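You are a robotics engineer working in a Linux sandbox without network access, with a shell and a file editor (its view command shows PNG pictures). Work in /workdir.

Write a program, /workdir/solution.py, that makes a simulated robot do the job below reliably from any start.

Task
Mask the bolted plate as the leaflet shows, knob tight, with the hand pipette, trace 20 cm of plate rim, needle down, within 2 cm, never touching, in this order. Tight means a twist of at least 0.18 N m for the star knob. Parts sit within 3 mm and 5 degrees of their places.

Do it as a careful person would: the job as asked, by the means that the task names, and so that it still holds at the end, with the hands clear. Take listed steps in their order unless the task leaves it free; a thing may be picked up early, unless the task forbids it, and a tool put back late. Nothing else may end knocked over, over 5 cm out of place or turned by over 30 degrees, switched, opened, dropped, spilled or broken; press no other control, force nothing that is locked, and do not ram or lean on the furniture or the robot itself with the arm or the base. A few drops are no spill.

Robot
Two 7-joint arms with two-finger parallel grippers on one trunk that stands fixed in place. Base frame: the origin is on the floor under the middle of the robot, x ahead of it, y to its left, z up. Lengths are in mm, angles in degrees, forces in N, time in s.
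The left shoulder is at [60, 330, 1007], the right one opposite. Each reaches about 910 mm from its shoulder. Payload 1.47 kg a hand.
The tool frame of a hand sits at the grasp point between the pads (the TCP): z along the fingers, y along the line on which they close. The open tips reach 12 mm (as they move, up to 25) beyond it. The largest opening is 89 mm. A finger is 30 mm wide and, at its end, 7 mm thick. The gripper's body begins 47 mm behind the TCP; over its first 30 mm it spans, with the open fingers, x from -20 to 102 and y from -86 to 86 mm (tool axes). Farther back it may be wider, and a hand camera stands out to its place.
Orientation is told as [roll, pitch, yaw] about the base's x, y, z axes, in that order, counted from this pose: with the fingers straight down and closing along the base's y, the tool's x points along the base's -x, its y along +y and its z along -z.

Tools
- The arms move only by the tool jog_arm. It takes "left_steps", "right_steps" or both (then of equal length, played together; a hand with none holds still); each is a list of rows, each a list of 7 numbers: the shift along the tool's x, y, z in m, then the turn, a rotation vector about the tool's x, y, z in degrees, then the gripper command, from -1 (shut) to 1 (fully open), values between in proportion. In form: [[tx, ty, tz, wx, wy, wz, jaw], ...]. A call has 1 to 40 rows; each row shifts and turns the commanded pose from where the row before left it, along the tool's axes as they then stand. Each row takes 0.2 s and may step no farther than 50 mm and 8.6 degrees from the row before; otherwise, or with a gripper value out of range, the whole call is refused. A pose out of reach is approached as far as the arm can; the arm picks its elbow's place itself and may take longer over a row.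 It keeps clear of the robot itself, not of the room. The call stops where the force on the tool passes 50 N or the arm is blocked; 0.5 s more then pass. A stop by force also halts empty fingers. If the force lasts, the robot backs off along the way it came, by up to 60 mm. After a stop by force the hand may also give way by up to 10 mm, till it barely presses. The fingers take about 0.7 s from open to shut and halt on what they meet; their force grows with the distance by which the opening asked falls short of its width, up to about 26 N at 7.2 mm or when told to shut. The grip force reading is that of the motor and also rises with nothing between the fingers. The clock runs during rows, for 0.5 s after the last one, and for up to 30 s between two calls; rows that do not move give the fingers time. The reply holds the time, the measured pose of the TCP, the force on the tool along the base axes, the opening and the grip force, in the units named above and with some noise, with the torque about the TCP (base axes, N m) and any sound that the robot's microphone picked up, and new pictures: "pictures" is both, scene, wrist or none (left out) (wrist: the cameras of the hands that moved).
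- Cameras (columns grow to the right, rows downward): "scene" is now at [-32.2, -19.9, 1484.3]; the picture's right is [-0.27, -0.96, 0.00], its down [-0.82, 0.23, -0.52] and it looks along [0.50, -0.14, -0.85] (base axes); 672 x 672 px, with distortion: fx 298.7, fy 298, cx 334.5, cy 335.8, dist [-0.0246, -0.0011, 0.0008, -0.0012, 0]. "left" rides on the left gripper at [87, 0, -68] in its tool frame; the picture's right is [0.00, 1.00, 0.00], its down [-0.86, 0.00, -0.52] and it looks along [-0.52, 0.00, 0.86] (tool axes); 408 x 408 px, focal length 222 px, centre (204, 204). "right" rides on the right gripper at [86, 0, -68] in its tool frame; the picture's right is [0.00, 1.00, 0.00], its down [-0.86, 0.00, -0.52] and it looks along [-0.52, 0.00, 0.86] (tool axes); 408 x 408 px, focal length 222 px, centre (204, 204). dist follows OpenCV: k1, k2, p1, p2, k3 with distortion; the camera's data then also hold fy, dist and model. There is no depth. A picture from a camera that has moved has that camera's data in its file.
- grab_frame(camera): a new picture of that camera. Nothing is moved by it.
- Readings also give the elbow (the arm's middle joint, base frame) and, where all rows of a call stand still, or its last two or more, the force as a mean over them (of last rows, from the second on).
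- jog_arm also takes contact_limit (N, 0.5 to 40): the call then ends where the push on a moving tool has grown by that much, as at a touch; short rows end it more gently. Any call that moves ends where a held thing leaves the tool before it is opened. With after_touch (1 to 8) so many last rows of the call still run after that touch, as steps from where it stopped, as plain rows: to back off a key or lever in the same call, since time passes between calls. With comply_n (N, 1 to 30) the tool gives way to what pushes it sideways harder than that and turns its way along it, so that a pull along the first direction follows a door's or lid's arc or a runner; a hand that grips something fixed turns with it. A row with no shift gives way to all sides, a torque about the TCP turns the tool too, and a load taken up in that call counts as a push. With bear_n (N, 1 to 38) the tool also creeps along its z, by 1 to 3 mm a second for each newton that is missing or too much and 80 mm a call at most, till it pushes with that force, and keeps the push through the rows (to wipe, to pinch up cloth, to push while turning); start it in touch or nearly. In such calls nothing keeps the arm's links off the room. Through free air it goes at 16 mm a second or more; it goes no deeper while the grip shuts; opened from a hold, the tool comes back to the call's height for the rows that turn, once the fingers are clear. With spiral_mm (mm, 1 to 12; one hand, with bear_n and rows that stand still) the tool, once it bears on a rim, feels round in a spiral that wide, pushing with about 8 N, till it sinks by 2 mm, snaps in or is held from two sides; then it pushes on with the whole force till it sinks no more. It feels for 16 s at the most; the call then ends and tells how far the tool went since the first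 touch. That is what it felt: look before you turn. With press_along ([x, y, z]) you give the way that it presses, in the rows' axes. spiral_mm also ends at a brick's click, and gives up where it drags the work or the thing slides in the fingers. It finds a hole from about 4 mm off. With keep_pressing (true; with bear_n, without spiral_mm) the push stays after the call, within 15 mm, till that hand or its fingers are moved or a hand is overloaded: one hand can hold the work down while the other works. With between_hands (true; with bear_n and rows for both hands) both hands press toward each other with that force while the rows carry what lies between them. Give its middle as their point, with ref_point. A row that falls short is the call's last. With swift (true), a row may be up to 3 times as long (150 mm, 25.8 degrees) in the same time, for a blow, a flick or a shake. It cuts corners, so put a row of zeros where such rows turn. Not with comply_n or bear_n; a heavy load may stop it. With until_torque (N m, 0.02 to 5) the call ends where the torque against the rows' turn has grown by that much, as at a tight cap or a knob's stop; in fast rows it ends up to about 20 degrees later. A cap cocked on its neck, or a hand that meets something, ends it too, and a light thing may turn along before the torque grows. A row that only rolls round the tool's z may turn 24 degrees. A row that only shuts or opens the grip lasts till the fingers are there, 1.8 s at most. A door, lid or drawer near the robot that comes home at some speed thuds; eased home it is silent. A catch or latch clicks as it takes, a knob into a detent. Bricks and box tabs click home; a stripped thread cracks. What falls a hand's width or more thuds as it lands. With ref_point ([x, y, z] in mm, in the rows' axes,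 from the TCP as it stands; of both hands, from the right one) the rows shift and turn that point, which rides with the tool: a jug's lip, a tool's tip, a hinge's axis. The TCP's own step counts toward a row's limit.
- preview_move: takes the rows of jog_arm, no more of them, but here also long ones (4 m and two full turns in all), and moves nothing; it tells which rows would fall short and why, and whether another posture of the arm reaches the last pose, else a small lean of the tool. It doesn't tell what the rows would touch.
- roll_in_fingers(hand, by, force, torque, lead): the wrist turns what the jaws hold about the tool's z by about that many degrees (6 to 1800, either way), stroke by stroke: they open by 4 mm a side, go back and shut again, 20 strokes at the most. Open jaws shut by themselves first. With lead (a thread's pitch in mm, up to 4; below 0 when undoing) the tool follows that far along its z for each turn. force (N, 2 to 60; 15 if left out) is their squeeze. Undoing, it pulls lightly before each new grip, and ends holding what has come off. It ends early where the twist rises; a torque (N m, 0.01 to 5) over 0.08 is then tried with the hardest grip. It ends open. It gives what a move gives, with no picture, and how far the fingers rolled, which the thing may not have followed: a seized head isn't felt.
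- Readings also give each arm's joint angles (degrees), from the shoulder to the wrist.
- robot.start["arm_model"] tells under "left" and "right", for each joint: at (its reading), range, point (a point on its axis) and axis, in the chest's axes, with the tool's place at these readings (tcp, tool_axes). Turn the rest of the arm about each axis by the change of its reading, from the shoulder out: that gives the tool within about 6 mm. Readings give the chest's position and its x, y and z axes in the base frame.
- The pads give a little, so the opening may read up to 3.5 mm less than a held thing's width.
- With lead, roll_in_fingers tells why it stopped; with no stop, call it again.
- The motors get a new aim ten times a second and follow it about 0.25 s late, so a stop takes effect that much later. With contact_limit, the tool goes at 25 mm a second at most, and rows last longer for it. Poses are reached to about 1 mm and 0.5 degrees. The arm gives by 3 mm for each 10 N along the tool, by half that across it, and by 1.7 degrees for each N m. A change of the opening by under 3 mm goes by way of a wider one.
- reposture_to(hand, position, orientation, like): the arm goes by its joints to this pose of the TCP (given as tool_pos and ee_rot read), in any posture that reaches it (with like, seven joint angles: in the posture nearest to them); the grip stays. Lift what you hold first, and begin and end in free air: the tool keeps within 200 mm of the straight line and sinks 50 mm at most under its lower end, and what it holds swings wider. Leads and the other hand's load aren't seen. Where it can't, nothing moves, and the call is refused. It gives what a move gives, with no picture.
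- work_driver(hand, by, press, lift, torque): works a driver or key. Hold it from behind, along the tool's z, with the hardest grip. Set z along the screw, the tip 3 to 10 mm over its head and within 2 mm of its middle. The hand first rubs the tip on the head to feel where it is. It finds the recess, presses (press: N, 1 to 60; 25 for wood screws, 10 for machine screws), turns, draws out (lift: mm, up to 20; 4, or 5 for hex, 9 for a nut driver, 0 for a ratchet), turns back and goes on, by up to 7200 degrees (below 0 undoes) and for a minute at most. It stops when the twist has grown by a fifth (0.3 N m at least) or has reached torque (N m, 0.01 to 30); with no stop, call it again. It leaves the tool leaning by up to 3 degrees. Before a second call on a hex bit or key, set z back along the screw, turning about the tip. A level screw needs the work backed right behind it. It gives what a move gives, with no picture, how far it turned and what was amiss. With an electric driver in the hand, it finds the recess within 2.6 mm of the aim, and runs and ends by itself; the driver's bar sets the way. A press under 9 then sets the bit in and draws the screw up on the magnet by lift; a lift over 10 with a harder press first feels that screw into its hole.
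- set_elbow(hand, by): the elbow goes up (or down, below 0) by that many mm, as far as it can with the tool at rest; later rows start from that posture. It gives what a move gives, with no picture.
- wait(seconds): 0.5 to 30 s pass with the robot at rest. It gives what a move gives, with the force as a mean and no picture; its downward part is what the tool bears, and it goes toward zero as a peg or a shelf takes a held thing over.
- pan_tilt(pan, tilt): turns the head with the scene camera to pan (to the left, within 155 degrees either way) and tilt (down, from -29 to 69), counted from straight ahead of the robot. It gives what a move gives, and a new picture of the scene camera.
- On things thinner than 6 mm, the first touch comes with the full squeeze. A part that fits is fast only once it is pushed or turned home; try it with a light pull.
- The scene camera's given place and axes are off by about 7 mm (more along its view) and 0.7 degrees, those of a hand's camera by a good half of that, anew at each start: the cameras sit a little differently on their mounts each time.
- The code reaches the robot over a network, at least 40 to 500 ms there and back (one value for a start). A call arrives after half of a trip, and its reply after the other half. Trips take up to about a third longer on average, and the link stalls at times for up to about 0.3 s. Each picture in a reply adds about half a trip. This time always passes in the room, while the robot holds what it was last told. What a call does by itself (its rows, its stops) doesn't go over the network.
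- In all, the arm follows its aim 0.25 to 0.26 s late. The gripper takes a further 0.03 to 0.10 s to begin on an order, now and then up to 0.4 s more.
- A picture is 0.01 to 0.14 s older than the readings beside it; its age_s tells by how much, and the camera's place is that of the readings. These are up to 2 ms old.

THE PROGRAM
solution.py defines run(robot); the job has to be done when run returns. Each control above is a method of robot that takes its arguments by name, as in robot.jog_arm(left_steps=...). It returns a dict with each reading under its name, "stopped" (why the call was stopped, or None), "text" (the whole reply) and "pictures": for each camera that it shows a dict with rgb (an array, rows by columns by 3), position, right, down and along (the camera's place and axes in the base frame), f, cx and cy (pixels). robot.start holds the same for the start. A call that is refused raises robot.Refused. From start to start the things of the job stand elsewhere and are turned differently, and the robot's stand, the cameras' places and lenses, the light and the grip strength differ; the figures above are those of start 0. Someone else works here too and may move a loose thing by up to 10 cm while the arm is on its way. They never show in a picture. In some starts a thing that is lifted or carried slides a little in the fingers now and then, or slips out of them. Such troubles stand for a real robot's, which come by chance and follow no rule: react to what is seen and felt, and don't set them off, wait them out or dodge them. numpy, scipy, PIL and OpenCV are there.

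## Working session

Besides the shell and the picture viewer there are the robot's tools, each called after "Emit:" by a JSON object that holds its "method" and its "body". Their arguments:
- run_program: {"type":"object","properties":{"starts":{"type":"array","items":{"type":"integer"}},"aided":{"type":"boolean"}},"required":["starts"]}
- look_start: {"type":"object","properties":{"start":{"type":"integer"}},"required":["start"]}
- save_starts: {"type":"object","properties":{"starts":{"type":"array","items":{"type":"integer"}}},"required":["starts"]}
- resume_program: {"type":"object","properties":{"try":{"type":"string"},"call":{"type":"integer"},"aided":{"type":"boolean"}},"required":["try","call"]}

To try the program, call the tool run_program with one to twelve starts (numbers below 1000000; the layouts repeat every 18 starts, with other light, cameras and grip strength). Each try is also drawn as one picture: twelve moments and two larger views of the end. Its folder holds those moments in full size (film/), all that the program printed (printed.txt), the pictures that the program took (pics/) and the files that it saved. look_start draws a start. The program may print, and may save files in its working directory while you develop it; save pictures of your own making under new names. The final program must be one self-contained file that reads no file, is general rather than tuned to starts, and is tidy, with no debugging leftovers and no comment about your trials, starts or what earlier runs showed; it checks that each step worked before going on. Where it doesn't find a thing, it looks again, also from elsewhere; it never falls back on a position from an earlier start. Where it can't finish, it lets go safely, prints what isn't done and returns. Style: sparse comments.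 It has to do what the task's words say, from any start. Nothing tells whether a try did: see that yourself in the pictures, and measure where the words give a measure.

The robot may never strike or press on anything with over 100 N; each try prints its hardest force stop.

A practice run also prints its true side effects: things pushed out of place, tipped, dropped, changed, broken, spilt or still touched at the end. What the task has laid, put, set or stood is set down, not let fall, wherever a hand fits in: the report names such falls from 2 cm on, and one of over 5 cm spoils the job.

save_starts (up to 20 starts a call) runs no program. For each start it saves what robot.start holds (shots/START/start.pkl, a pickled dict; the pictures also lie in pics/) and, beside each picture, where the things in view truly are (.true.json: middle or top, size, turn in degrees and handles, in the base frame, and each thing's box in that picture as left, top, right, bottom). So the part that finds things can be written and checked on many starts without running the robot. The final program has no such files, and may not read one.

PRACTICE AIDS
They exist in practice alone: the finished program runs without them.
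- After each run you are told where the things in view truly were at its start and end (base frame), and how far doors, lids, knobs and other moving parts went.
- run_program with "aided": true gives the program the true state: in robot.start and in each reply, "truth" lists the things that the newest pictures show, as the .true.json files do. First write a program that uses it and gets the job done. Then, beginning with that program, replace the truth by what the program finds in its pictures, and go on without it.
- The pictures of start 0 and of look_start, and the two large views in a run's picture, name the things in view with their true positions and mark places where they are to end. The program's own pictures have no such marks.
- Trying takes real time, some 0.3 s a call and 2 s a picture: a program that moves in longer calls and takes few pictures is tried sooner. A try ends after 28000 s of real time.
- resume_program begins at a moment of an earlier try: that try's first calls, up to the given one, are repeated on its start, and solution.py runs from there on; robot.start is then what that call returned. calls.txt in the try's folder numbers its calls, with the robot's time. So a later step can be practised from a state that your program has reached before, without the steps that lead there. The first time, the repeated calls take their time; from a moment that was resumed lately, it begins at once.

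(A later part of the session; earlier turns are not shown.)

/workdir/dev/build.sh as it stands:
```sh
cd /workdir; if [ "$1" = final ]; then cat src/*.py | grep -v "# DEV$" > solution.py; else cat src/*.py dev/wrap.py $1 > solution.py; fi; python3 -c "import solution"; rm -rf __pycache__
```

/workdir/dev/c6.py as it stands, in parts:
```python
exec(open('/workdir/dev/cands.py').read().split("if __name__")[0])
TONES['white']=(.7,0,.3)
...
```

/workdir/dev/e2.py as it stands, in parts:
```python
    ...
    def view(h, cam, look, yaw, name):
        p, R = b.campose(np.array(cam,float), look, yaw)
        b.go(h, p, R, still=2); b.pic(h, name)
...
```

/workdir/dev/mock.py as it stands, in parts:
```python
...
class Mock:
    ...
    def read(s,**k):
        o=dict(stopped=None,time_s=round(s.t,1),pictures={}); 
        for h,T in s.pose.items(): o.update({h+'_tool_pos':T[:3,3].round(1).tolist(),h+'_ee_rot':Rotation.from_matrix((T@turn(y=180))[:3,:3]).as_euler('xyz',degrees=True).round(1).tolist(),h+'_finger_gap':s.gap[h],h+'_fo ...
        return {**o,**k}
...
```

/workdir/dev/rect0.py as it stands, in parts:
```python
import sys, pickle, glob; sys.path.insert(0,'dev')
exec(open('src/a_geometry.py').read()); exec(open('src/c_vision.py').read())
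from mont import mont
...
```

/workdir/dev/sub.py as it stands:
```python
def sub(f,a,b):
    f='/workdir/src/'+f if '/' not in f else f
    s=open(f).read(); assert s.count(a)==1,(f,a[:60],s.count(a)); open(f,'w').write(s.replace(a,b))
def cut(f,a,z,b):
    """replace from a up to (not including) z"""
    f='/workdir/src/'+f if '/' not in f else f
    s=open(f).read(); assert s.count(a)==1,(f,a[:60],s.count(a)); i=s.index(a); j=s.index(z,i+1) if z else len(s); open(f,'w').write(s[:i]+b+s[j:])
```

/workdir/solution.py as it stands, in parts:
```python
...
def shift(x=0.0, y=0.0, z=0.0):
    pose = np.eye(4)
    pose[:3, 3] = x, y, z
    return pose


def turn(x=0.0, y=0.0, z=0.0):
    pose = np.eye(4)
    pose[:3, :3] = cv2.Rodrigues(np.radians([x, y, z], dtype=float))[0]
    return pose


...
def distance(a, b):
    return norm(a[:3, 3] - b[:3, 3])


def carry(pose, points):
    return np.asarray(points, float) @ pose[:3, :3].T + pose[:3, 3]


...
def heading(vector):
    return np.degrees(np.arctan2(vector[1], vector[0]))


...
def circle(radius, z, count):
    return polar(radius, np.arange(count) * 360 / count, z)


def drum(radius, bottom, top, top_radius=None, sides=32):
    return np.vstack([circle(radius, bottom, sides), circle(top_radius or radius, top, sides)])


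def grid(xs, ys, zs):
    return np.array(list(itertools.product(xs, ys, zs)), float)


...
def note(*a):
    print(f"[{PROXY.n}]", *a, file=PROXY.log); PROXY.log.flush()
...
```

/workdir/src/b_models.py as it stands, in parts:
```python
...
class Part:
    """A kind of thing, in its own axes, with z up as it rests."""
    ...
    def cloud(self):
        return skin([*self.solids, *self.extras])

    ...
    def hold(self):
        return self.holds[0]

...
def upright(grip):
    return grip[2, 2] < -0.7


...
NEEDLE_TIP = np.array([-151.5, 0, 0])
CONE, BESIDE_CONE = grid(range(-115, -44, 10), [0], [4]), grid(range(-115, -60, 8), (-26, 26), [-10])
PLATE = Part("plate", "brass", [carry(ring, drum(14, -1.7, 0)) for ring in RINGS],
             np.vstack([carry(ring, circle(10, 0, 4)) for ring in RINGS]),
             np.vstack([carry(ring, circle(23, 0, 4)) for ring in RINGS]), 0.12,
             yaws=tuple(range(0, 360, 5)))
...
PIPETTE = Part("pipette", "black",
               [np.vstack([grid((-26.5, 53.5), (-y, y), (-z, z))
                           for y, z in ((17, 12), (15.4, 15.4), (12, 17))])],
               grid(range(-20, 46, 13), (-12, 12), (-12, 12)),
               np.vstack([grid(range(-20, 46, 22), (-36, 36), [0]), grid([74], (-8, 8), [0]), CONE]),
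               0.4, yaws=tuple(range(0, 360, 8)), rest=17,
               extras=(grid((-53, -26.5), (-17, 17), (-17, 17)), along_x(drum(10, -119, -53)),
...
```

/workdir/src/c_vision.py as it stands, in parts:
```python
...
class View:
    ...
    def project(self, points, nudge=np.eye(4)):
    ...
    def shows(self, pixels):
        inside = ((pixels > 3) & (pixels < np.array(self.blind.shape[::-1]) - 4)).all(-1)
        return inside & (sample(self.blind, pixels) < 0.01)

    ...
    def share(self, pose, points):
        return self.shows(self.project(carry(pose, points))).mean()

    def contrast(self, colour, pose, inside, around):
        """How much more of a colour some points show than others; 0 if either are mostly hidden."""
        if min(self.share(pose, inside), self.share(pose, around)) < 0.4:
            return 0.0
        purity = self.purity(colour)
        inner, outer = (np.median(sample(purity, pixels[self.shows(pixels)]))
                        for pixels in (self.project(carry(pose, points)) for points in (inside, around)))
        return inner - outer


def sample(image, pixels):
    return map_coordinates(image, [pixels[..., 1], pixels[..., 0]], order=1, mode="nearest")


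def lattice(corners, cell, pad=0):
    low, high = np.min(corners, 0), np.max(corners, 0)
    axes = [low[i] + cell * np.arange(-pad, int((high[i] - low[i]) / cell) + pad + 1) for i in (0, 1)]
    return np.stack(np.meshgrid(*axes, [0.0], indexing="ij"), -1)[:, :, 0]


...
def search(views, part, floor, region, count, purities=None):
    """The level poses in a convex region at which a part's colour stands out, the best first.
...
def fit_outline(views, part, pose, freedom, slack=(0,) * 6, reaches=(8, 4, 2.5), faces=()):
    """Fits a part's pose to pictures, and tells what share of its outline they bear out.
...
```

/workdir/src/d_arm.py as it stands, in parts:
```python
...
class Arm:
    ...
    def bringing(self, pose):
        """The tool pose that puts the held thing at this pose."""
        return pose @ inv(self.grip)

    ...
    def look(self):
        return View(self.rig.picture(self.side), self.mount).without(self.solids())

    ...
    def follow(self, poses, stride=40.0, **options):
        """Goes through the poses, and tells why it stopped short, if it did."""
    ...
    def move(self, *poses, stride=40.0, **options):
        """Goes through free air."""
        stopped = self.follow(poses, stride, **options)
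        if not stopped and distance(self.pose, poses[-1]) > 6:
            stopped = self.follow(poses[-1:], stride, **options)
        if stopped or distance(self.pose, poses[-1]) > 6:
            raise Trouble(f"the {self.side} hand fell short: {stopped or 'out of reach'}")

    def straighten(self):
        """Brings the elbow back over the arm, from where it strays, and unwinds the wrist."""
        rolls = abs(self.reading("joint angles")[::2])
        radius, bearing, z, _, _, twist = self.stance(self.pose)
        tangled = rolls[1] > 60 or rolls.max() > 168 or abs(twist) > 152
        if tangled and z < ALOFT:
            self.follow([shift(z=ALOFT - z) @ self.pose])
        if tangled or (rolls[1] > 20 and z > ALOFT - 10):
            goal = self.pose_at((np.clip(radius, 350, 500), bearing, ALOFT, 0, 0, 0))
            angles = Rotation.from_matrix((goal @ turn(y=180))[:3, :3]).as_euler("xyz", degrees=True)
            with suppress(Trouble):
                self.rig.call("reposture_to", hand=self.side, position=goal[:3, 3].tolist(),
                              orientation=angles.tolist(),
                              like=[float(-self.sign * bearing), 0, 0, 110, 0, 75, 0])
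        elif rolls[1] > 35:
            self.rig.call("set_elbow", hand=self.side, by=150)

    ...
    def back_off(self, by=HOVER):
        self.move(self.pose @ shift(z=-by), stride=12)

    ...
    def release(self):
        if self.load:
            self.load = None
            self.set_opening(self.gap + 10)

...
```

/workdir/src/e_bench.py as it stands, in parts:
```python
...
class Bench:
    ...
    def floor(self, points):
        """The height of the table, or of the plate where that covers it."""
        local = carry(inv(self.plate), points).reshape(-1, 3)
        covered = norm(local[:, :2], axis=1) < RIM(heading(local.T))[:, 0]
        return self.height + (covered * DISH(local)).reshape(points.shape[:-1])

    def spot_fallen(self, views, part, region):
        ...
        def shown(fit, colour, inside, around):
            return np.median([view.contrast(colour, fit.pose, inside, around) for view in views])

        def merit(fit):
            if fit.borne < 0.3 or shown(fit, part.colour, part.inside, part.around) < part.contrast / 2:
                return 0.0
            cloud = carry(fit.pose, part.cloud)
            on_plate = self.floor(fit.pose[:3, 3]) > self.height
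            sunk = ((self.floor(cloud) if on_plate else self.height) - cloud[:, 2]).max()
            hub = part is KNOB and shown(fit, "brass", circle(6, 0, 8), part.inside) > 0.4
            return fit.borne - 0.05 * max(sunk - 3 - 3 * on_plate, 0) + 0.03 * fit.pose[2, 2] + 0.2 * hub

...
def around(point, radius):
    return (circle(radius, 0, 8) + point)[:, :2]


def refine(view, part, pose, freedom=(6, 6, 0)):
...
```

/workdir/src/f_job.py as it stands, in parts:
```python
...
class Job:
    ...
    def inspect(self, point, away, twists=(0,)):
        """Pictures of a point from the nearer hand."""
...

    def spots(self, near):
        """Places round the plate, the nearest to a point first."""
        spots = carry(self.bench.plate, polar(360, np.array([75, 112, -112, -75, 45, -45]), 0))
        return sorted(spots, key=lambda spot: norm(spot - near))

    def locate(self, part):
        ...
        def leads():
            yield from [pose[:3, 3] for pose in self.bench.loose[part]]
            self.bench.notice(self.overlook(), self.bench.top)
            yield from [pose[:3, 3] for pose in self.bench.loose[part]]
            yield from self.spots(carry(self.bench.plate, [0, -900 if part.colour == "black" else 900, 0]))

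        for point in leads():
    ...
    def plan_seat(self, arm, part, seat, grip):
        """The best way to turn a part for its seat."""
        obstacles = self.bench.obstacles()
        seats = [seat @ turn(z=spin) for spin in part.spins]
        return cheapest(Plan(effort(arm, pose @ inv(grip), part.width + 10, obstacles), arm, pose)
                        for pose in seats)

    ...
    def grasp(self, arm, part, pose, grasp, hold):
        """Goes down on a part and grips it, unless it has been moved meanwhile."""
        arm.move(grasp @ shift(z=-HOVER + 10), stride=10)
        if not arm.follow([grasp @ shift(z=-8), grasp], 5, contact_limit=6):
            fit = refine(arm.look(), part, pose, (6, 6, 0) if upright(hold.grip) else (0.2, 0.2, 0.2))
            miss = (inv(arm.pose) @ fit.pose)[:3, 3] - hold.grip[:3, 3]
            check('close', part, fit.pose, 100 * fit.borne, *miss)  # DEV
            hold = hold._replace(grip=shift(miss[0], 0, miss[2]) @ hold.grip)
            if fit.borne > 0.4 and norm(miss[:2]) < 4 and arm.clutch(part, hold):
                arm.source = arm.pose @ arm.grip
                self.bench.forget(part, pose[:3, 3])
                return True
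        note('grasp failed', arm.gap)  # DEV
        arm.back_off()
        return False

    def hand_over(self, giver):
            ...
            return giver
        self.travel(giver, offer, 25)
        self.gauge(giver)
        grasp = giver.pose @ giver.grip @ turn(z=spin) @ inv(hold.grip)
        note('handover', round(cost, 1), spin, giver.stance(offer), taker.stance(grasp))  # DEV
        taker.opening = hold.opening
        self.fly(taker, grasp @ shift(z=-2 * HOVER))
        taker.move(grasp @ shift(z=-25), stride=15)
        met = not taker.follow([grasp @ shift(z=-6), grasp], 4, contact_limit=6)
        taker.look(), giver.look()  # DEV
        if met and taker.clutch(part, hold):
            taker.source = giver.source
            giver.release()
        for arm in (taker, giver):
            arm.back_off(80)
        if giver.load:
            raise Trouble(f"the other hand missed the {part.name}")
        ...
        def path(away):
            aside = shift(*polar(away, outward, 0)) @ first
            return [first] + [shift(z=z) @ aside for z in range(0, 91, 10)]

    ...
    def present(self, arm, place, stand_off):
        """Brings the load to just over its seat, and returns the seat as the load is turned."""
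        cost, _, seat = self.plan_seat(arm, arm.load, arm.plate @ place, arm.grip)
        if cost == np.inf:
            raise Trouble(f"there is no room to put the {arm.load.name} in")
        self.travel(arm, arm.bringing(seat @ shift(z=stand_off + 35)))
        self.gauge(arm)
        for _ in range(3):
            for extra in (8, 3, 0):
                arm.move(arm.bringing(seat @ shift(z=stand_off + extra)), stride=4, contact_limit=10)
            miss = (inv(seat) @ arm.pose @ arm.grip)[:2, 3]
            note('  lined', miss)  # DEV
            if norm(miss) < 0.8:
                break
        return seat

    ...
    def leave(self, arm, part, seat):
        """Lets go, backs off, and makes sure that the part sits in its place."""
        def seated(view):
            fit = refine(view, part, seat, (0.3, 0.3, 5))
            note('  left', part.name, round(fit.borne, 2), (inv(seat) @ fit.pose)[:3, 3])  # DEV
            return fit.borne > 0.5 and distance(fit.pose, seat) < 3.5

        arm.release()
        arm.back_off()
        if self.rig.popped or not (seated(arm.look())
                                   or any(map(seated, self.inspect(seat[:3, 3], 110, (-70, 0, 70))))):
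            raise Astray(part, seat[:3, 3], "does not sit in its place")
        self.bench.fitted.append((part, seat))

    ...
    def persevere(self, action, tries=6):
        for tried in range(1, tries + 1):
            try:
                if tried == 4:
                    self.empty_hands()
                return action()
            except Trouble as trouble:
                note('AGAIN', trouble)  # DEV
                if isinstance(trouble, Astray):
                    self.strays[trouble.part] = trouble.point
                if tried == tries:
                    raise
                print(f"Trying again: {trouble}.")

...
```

```bash
cd /workdir && cat > /tmp/p.py <<'EOF'
import sys; sys.path.insert(0,'/workdir/dev')
from sub import *
sub('d_arm.py','''    def straighten(self):
''','''    def close_in(self, pose):
        """Goes gently to a grasp, and tells whether it got there without a touch."""
        if self.follow([pose @ shift(z=-8), pose], 5, contact_limit=6):
            return False
        return distance(self.pose, pose) < 2 or not self.follow([pose], 2, contact_limit=6)

    def straighten(self):
''')
sub('f_job.py','''        if not arm.follow([grasp @ shift(z=-8), grasp], 5, contact_limit=6):
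''','''        if arm.close_in(grasp):
''')
sub('f_job.py','''not taker.follow([grasp @ shift(z=-6), grasp], 4, contact_limit=6)''','''taker.close_in(grasp)''')
sub('f_job.py','''    def spots(self, near):
        """Places round the plate, the nearest to a point first."""
''','''    def spots(self, *near):
        """Places round the plate, the nearest to any of some points first."""
''')
sub('f_job.py','''key=lambda spot: norm(spot - near))''','''key=lambda spot: norm(spot - near, axis=1).min())''')
sub('f_job.py','''            yield from self.spots(carry(self.bench.plate, [0, -900 if part.colour == "black" else 900, 0]))
''','''            yield from self.spots(*(arm.shoulder for arm in self.arms))  # which block the head's view
''')
sub('f_job.py','''    except Trouble as trouble:
        print(f"Stopped: {trouble}. Not done: {', '.join(name for name, _ in steps)}.")
''','''    except Exception as error:
        import traceback; note(traceback.format_exc())  # DEV
        print(f"Stopped: {error}. Not done: {', '.join(name for name, _ in steps)}.")
''')
EOF
python3 /tmp/p.py; bash dev/build.sh final; awk 'length>100{print FILENAME":"FNR": "length}' solution.py | wc -l;  awk 'length>104{print FNR": "length": "$0}' solution.py
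cat > /tmp/unused.py <<'EOF'
import ast,re,collections
s=open('/workdir/solution.py').read(); t=ast.parse(s)
names=set()
for n in ast.walk(t):
    if isinstance(n,(ast.FunctionDef,ast.ClassDef)): names.add(n.name)
    elif isinstance(n,ast.alias): names.add((n.asname or n.name).split('.')[0])
    elif isinstance(n,ast.Name) and isinstance(n.ctx,ast.Store): names.add(n.id)
    elif isinstance(n,ast.Attribute) and isinstance(n.ctx,ast.Store): names.add(n.attr)
    elif isinstance(n,ast.arg): names.add(n.arg)
print([n for n in names if len(re.findall(r'\b'+n+r'\b',s))<2])
for f in ast.walk(t):
    if isinstance(f,ast.FunctionDef):
        st={n.id for n in ast.walk(f) if isinstance(n,ast.Name) and isinstance(n.ctx,ast.Store)}|{a.arg for a in f.args.args}
        ld={n.id for n in ast.walk(f) if isinstance(n,ast.Name) and isinstance(n.ctx,ast.Load)}
        u=st-ld-{'_','self'}
        if u: print(f.name,u)
EOF
python3 /tmp/unused.py; grep -c "" solution.py; grep -n "#" solution.py
```

```text
23
380: 105:                         for pixels in (self.project(carry(pose, points)) for points in (inside, around)))
883: 105:             return fit.borne - 0.05 * max(sunk - 3 - 3 * on_plate, 0) + 0.03 * fit.pose[2, 2] + 0.2 * hub
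1024: 105:         for plate in search(views[:1], PLATE, self.bench.height, around(self.bench.plate[:3, 3], 70), 2):
1140: 105:         return {arm: 0 if place is None else self.plan_seat(arm, part, arm.plate @ place, hold.grip).cost
[]
1463
34:# Geometry
110:# The things
127:    solids: list            # the convex pieces that have this colour
128:    inside: np.ndarray      # points that show this colour
129:    around: np.ndarray      # points that do not
132:    rest: float = 0.0       # height of the origin over the table
133:    extras: tuple = ()      # pieces of other colours
134:    width: float = 0.0      # finger gap when it is held
139:    handle: tuple = ()      # height and width of a piece that leaves room for a second hand
140:    tumbles: tuple = ()     # how it may lie after a fall, as turns about its z, y and x
141:    faces: tuple = ()       # pieces that stand out against the rest when it is held
142:    play: tuple = (0.3, 0, 3, 0, 4, 0)  # how far a picture may move it between the fingers
314:# Vision
360:        if colour == "black":  # lettering and glints are closed over
566:# The arms
770:# The bench
921:# The job
964:    # Getting about
988:    # Looking
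1071:            yield from self.spots(*(arm.shoulder for arm in self.arms))  # which block the head's view
1104:    # Handling
1320:    # The steps
```

```bash
cd /workdir && awk 'length>100{print FNR": "length": "$0}' solution.py
```

```text
183: 101:     return Part(colour + " bung", colour, [drum(stem, 2, 21, stem - 0.25), drum(flange, 0, 2), plug],
276: 101: CONE, BESIDE_CONE = grid(range(-115, -44, 10), [0], [4]), grid(range(-115, -60, 8), (-26, 26), [-10])
303: 101:                np.vstack([grid(range(-20, 46, 22), (-36, 36), [0]), grid([74], (-8, 8), [0]), CONE]),
380: 105:                         for pixels in (self.project(carry(pose, points)) for points in (inside, around)))
390: 102:     axes = [low[i] + cell * np.arange(-pad, int((high[i] - low[i]) / cell) + pad + 1) for i in (0, 1)]
560: 103:         fits.append(fit_outline([view], part, guess, part.play, reaches=(7, 4, 2.5), faces=part.faces))
717: 101:             angles = Rotation.from_matrix((goal @ turn(y=180))[:3, :3]).as_euler("xyz", degrees=True)
766: 101:         rows = 5 * max(norm(moves[:, :3], axis=1).max() / 38, norm(moves[:, 3:], axis=1).max() / 7.6)
800: 101:         _, patches = cv2.connectedComponents(cv2.morphologyEx(mask, cv2.MORPH_OPEN, np.ones((7, 7))))
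877: 104:             if fit.borne < 0.3 or shown(fit, part.colour, part.inside, part.around) < part.contrast / 2:
883: 105:             return fit.borne - 0.05 * max(sunk - 3 - 3 * on_plate, 0) + 0.03 * fit.pose[2, 2] + 0.2 * hub
913: 102:     return (fit.borne > (0.5 if part is PIPETTE else 0.65) and view.share(fit.pose, part.inside) > 0.7
914: 101:             and view.contrast(part.colour, fit.pose, part.inside, part.around) > 0.7 * part.contrast)
1024: 105:         for plate in search(views[:1], PLATE, self.bench.height, around(self.bench.plate[:3, 3], 70), 2):
1071: 102:             yield from self.spots(*(arm.shoulder for arm in self.arms))  # which block the head's view
1140: 105:         return {arm: 0 if place is None else self.plan_seat(arm, part, arm.plate @ place, hold.grip).cost
1206: 102:             fit = refine(arm.look(), part, pose, (6, 6, 0) if upright(hold.grip) else (0.2, 0.2, 0.2))
1221: 104:         for ahead, lean, twist in itertools.product((420, 480), (35, 50, 70, 90), range(-120, 121, 30)):
1278: 101:                 arm.move(arm.bringing(seat @ shift(z=stand_off + extra)), stride=4, contact_limit=10)
1302: 102:                                    or any(map(seated, self.inspect(seat[:3, 3], 110, (-70, 0, 70))))):
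1378: 101:         tangents = heading(-arm.sign * gaussian_filter1d(tips, 4, axis=0, order=1, mode="nearest").T)
1409: 103:             farthest = max(farthest, norm(edge - carry(arm.pose @ arm.grip, NEEDLE_TIP), axis=1).min())
1455: 104:         steps.append((f"click a {part.name} into ring {number + 1}", partial(job.fit_bung, part, ring)))
```

```bash
cd /workdir && cat > /tmp/p.py <<'EOF'
import sys; sys.path.insert(0,'/workdir/dev')
from sub import *
sub('b_models.py','''    return Part(colour + " bung", colour, [drum(stem, 2, 21, stem - 0.25), drum(flange, 0, 2), plug],
                circle(4, 10, 4), circle(23, 8, 8), 0.25, rest=16, width=2 * stem - 0.5,
                opening=2 * stem + 16, grip_height=29.5, handle=(1, 2 * flange - 0.5),
                tumbles=tumbles([104]))
''','''    solids = [drum(stem, 2, 21, stem - 0.25), drum(flange, 0, 2), plug]
    return Part(colour + " bung", colour, solids, circle(4, 10, 4), circle(23, 8, 8), 0.25,
                rest=16, width=2 * stem - 0.5, opening=2 * stem + 16, grip_height=29.5,
                handle=(1, 2 * flange - 0.5), tumbles=tumbles([104]))
''')
sub('b_models.py','''CONE, BESIDE_CONE = grid(range(-115, -44, 10), [0], [4]), grid(range(-115, -60, 8), (-26, 26), [-10])
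''','''CONE = grid(range(-115, -44, 10), [0], [4])
BESIDE_CONE = grid(range(-115, -60, 8), (-26, 26), [-10])
BESIDE_GRIP = np.vstack([grid(range(-20, 46, 22), (-36, 36), [0]), grid([74], (-8, 8), [0])])
''')
sub('b_models.py','''               grid(range(-20, 46, 13), (-12, 12), (-12, 12)),
               np.vstack([grid(range(-20, 46, 22), (-36, 36), [0]), grid([74], (-8, 8), [0]), CONE]),
''','''               grid(range(-20, 46, 13), (-12, 12), (-12, 12)), np.vstack([BESIDE_GRIP, CONE]),
''')
sub('c_vision.py','''        inner, outer = (np.median(sample(purity, pixels[self.shows(pixels)]))
                        for pixels in (self.project(carry(pose, points)) for points in (inside, around)))
''','''        places = [self.project(carry(pose, points)) for points in (inside, around)]
        inner, outer = (np.median(sample(purity, pixels[self.shows(pixels)])) for pixels in places)
''')
sub('c_vision.py','''    low, high = np.min(corners, 0), np.max(corners, 0)
    axes = [low[i] + cell * np.arange(-pad, int((high[i] - low[i]) / cell) + pad + 1) for i in (0, 1)]
''','''    low, span = np.min(corners, 0), np.ptp(corners, 0)
    axes = [low[i] + cell * np.arange(-pad, int(span[i] / cell) + pad + 1) for i in (0, 1)]
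''')
sub('c_vision.py','''        fits.append(fit_outline([view], part, guess, part.play, reaches=(7, 4, 2.5), faces=part.faces))
''','''        fits.append(fit_outline([view], part, guess, part.play, reaches=(7, 4, 2.5),
                                faces=part.faces))
''')
sub('d_arm.py','''            angles = Rotation.from_matrix((goal @ turn(y=180))[:3, :3]).as_euler("xyz", degrees=True)
''','''            rotation = Rotation.from_matrix((goal @ turn(y=180))[:3, :3])
''')
sub('d_arm.py','''orientation=angles.tolist(),''','''orientation=rotation.as_euler("xyz", degrees=True).tolist(),''')
sub('d_arm.py','''        rows = 5 * max(norm(moves[:, :3], axis=1).max() / 38, norm(moves[:, 3:], axis=1).max() / 7.6)
''','''        rows = 5 * (norm(moves.reshape(-1, 2, 3), axis=2) / (38, 7.6)).max()
''')
sub('e_bench.py','''        _, patches = cv2.connectedComponents(cv2.morphologyEx(mask, cv2.MORPH_OPEN, np.ones((7, 7))))
''','''        mask = cv2.morphologyEx(mask, cv2.MORPH_OPEN, np.ones((7, 7)))
        _, patches = cv2.connectedComponents(mask)
''')
sub('e_bench.py','''            if fit.borne < 0.3 or shown(fit, part.colour, part.inside, part.around) < part.contrast / 2:
''','''            if (fit.borne < 0.3
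                    or shown(fit, part.colour, part.inside, part.around) < part.contrast / 2):
''')
sub('e_bench.py','''            sunk = ((self.floor(cloud) if on_plate else self.height) - cloud[:, 2]).max()
''','''            floor = self.floor(cloud) - 6 if on_plate else self.height - 3
            sunk = max((floor - cloud[:, 2]).max(), 0)
''')
sub('e_bench.py','''0.05 * max(sunk - 3 - 3 * on_plate, 0)''','''0.05 * sunk''')
sub('e_bench.py','''    return (fit.borne > (0.5 if part is PIPETTE else 0.65) and view.share(fit.pose, part.inside) > 0.7
            and view.contrast(part.colour, fit.pose, part.inside, part.around) > 0.7 * part.contrast)
''','''    contrast = view.contrast(part.colour, fit.pose, part.inside, part.around)
    return (fit.borne > (0.5 if part is PIPETTE else 0.65) and contrast > 0.7 * part.contrast
            and view.share(fit.pose, part.inside) > 0.7)
''')
sub('f_job.py','''        for plate in search(views[:1], PLATE, self.bench.height, around(self.bench.plate[:3, 3], 70), 2):
''','''        region = around(self.bench.plate[:3, 3], 70)
        for plate in search(views[:1], PLATE, self.bench.height, region, 2):
''')
sub('f_job.py','''for arm in self.arms))  # which block the head's view''','''for arm in self.arms))  # these hide the most''')
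sub('f_job.py','''        return {arm: 0 if place is None else self.plan_seat(arm, part, arm.plate @ place, hold.grip).cost
                for arm in self.ready}
''','''        if place is None:
            return dict.fromkeys(self.ready, 0)
        return {arm: self.plan_seat(arm, part, arm.plate @ place, hold.grip).cost
                for arm in self.ready}
''')
sub('f_job.py','''            fit = refine(arm.look(), part, pose, (6, 6, 0) if upright(hold.grip) else (0.2, 0.2, 0.2))
''','''            freedom = (6, 6, 0) if upright(hold.grip) else (0.2, 0.2, 0.2)
            fit = refine(arm.look(), part, pose, freedom)
''')
sub('f_job.py','''        for ahead, lean, twist in itertools.product((420, 480), (35, 50, 70, 90), range(-120, 121, 30)):
''','''        for ahead, lean, twist in itertools.product((420, 480), (35, 50, 70, 90),
                                                    range(-120, 121, 30)):
''')
sub('f_job.py','''            for extra in (8, 3, 0):
                arm.move(arm.bringing(seat @ shift(z=stand_off + extra)), stride=4, contact_limit=10)
''','''            for height in stand_off + np.array([8, 3, 0]):
                arm.move(arm.bringing(seat @ shift(z=height)), stride=4, contact_limit=10)
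''')
sub('f_job.py','''        arm.release()
        arm.back_off()
        if self.rig.popped or not (seated(arm.look())
                                   or any(map(seated, self.inspect(seat[:3, 3], 110, (-70, 0, 70))))):
''','''        def views():
            yield arm.look()
            yield from self.inspect(seat[:3, 3], 110, (-70, 0, 70))

        arm.release()
        arm.back_off()
        if self.rig.popped or not any(map(seated, views())):
''')
sub('f_job.py','''        tangents = heading(-arm.sign * gaussian_filter1d(tips, 4, axis=0, order=1, mode="nearest").T)
''','''        tangents = heading(-arm.sign * gaussian_filter1d(tips.T, 4, order=1, mode="nearest"))
''')
sub('f_job.py','''            farthest = max(farthest, norm(edge - carry(arm.pose @ arm.grip, NEEDLE_TIP), axis=1).min())
''','''            tip = carry(arm.pose @ arm.grip, NEEDLE_TIP)
            farthest = max(farthest, norm(edge - tip, axis=1).min())
''')
sub('f_job.py','''        steps.append((f"click a {part.name} into ring {number + 1}", partial(job.fit_bung, part, ring)))
''','''        steps.append((f"click a {part.name} into ring {number + 1}",
                      partial(job.fit_bung, part, ring)))
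''')
EOF
python3 /tmp/p.py; bash dev/build.sh final; awk 'length>100{print FNR": "length": "$0}' solution.py; python3 /tmp/unused.py; bash dev/build.sh; (timeout 560 python3 dev/mock.py 16 2>&1 | tail -3 | cut -c1-200) & (STAND=30,-40,5 timeout 560 python3 dev/mock.py 3 2>&1 | tail -3 | cut -c1-200); wait
```

```text
[]
cpu 141 sim 452.0 pics 69
3 30,-40,5 lowest clearance 13.6
cpu 152 sim 436.4 pics 69
16  lowest clearance 17.7
```

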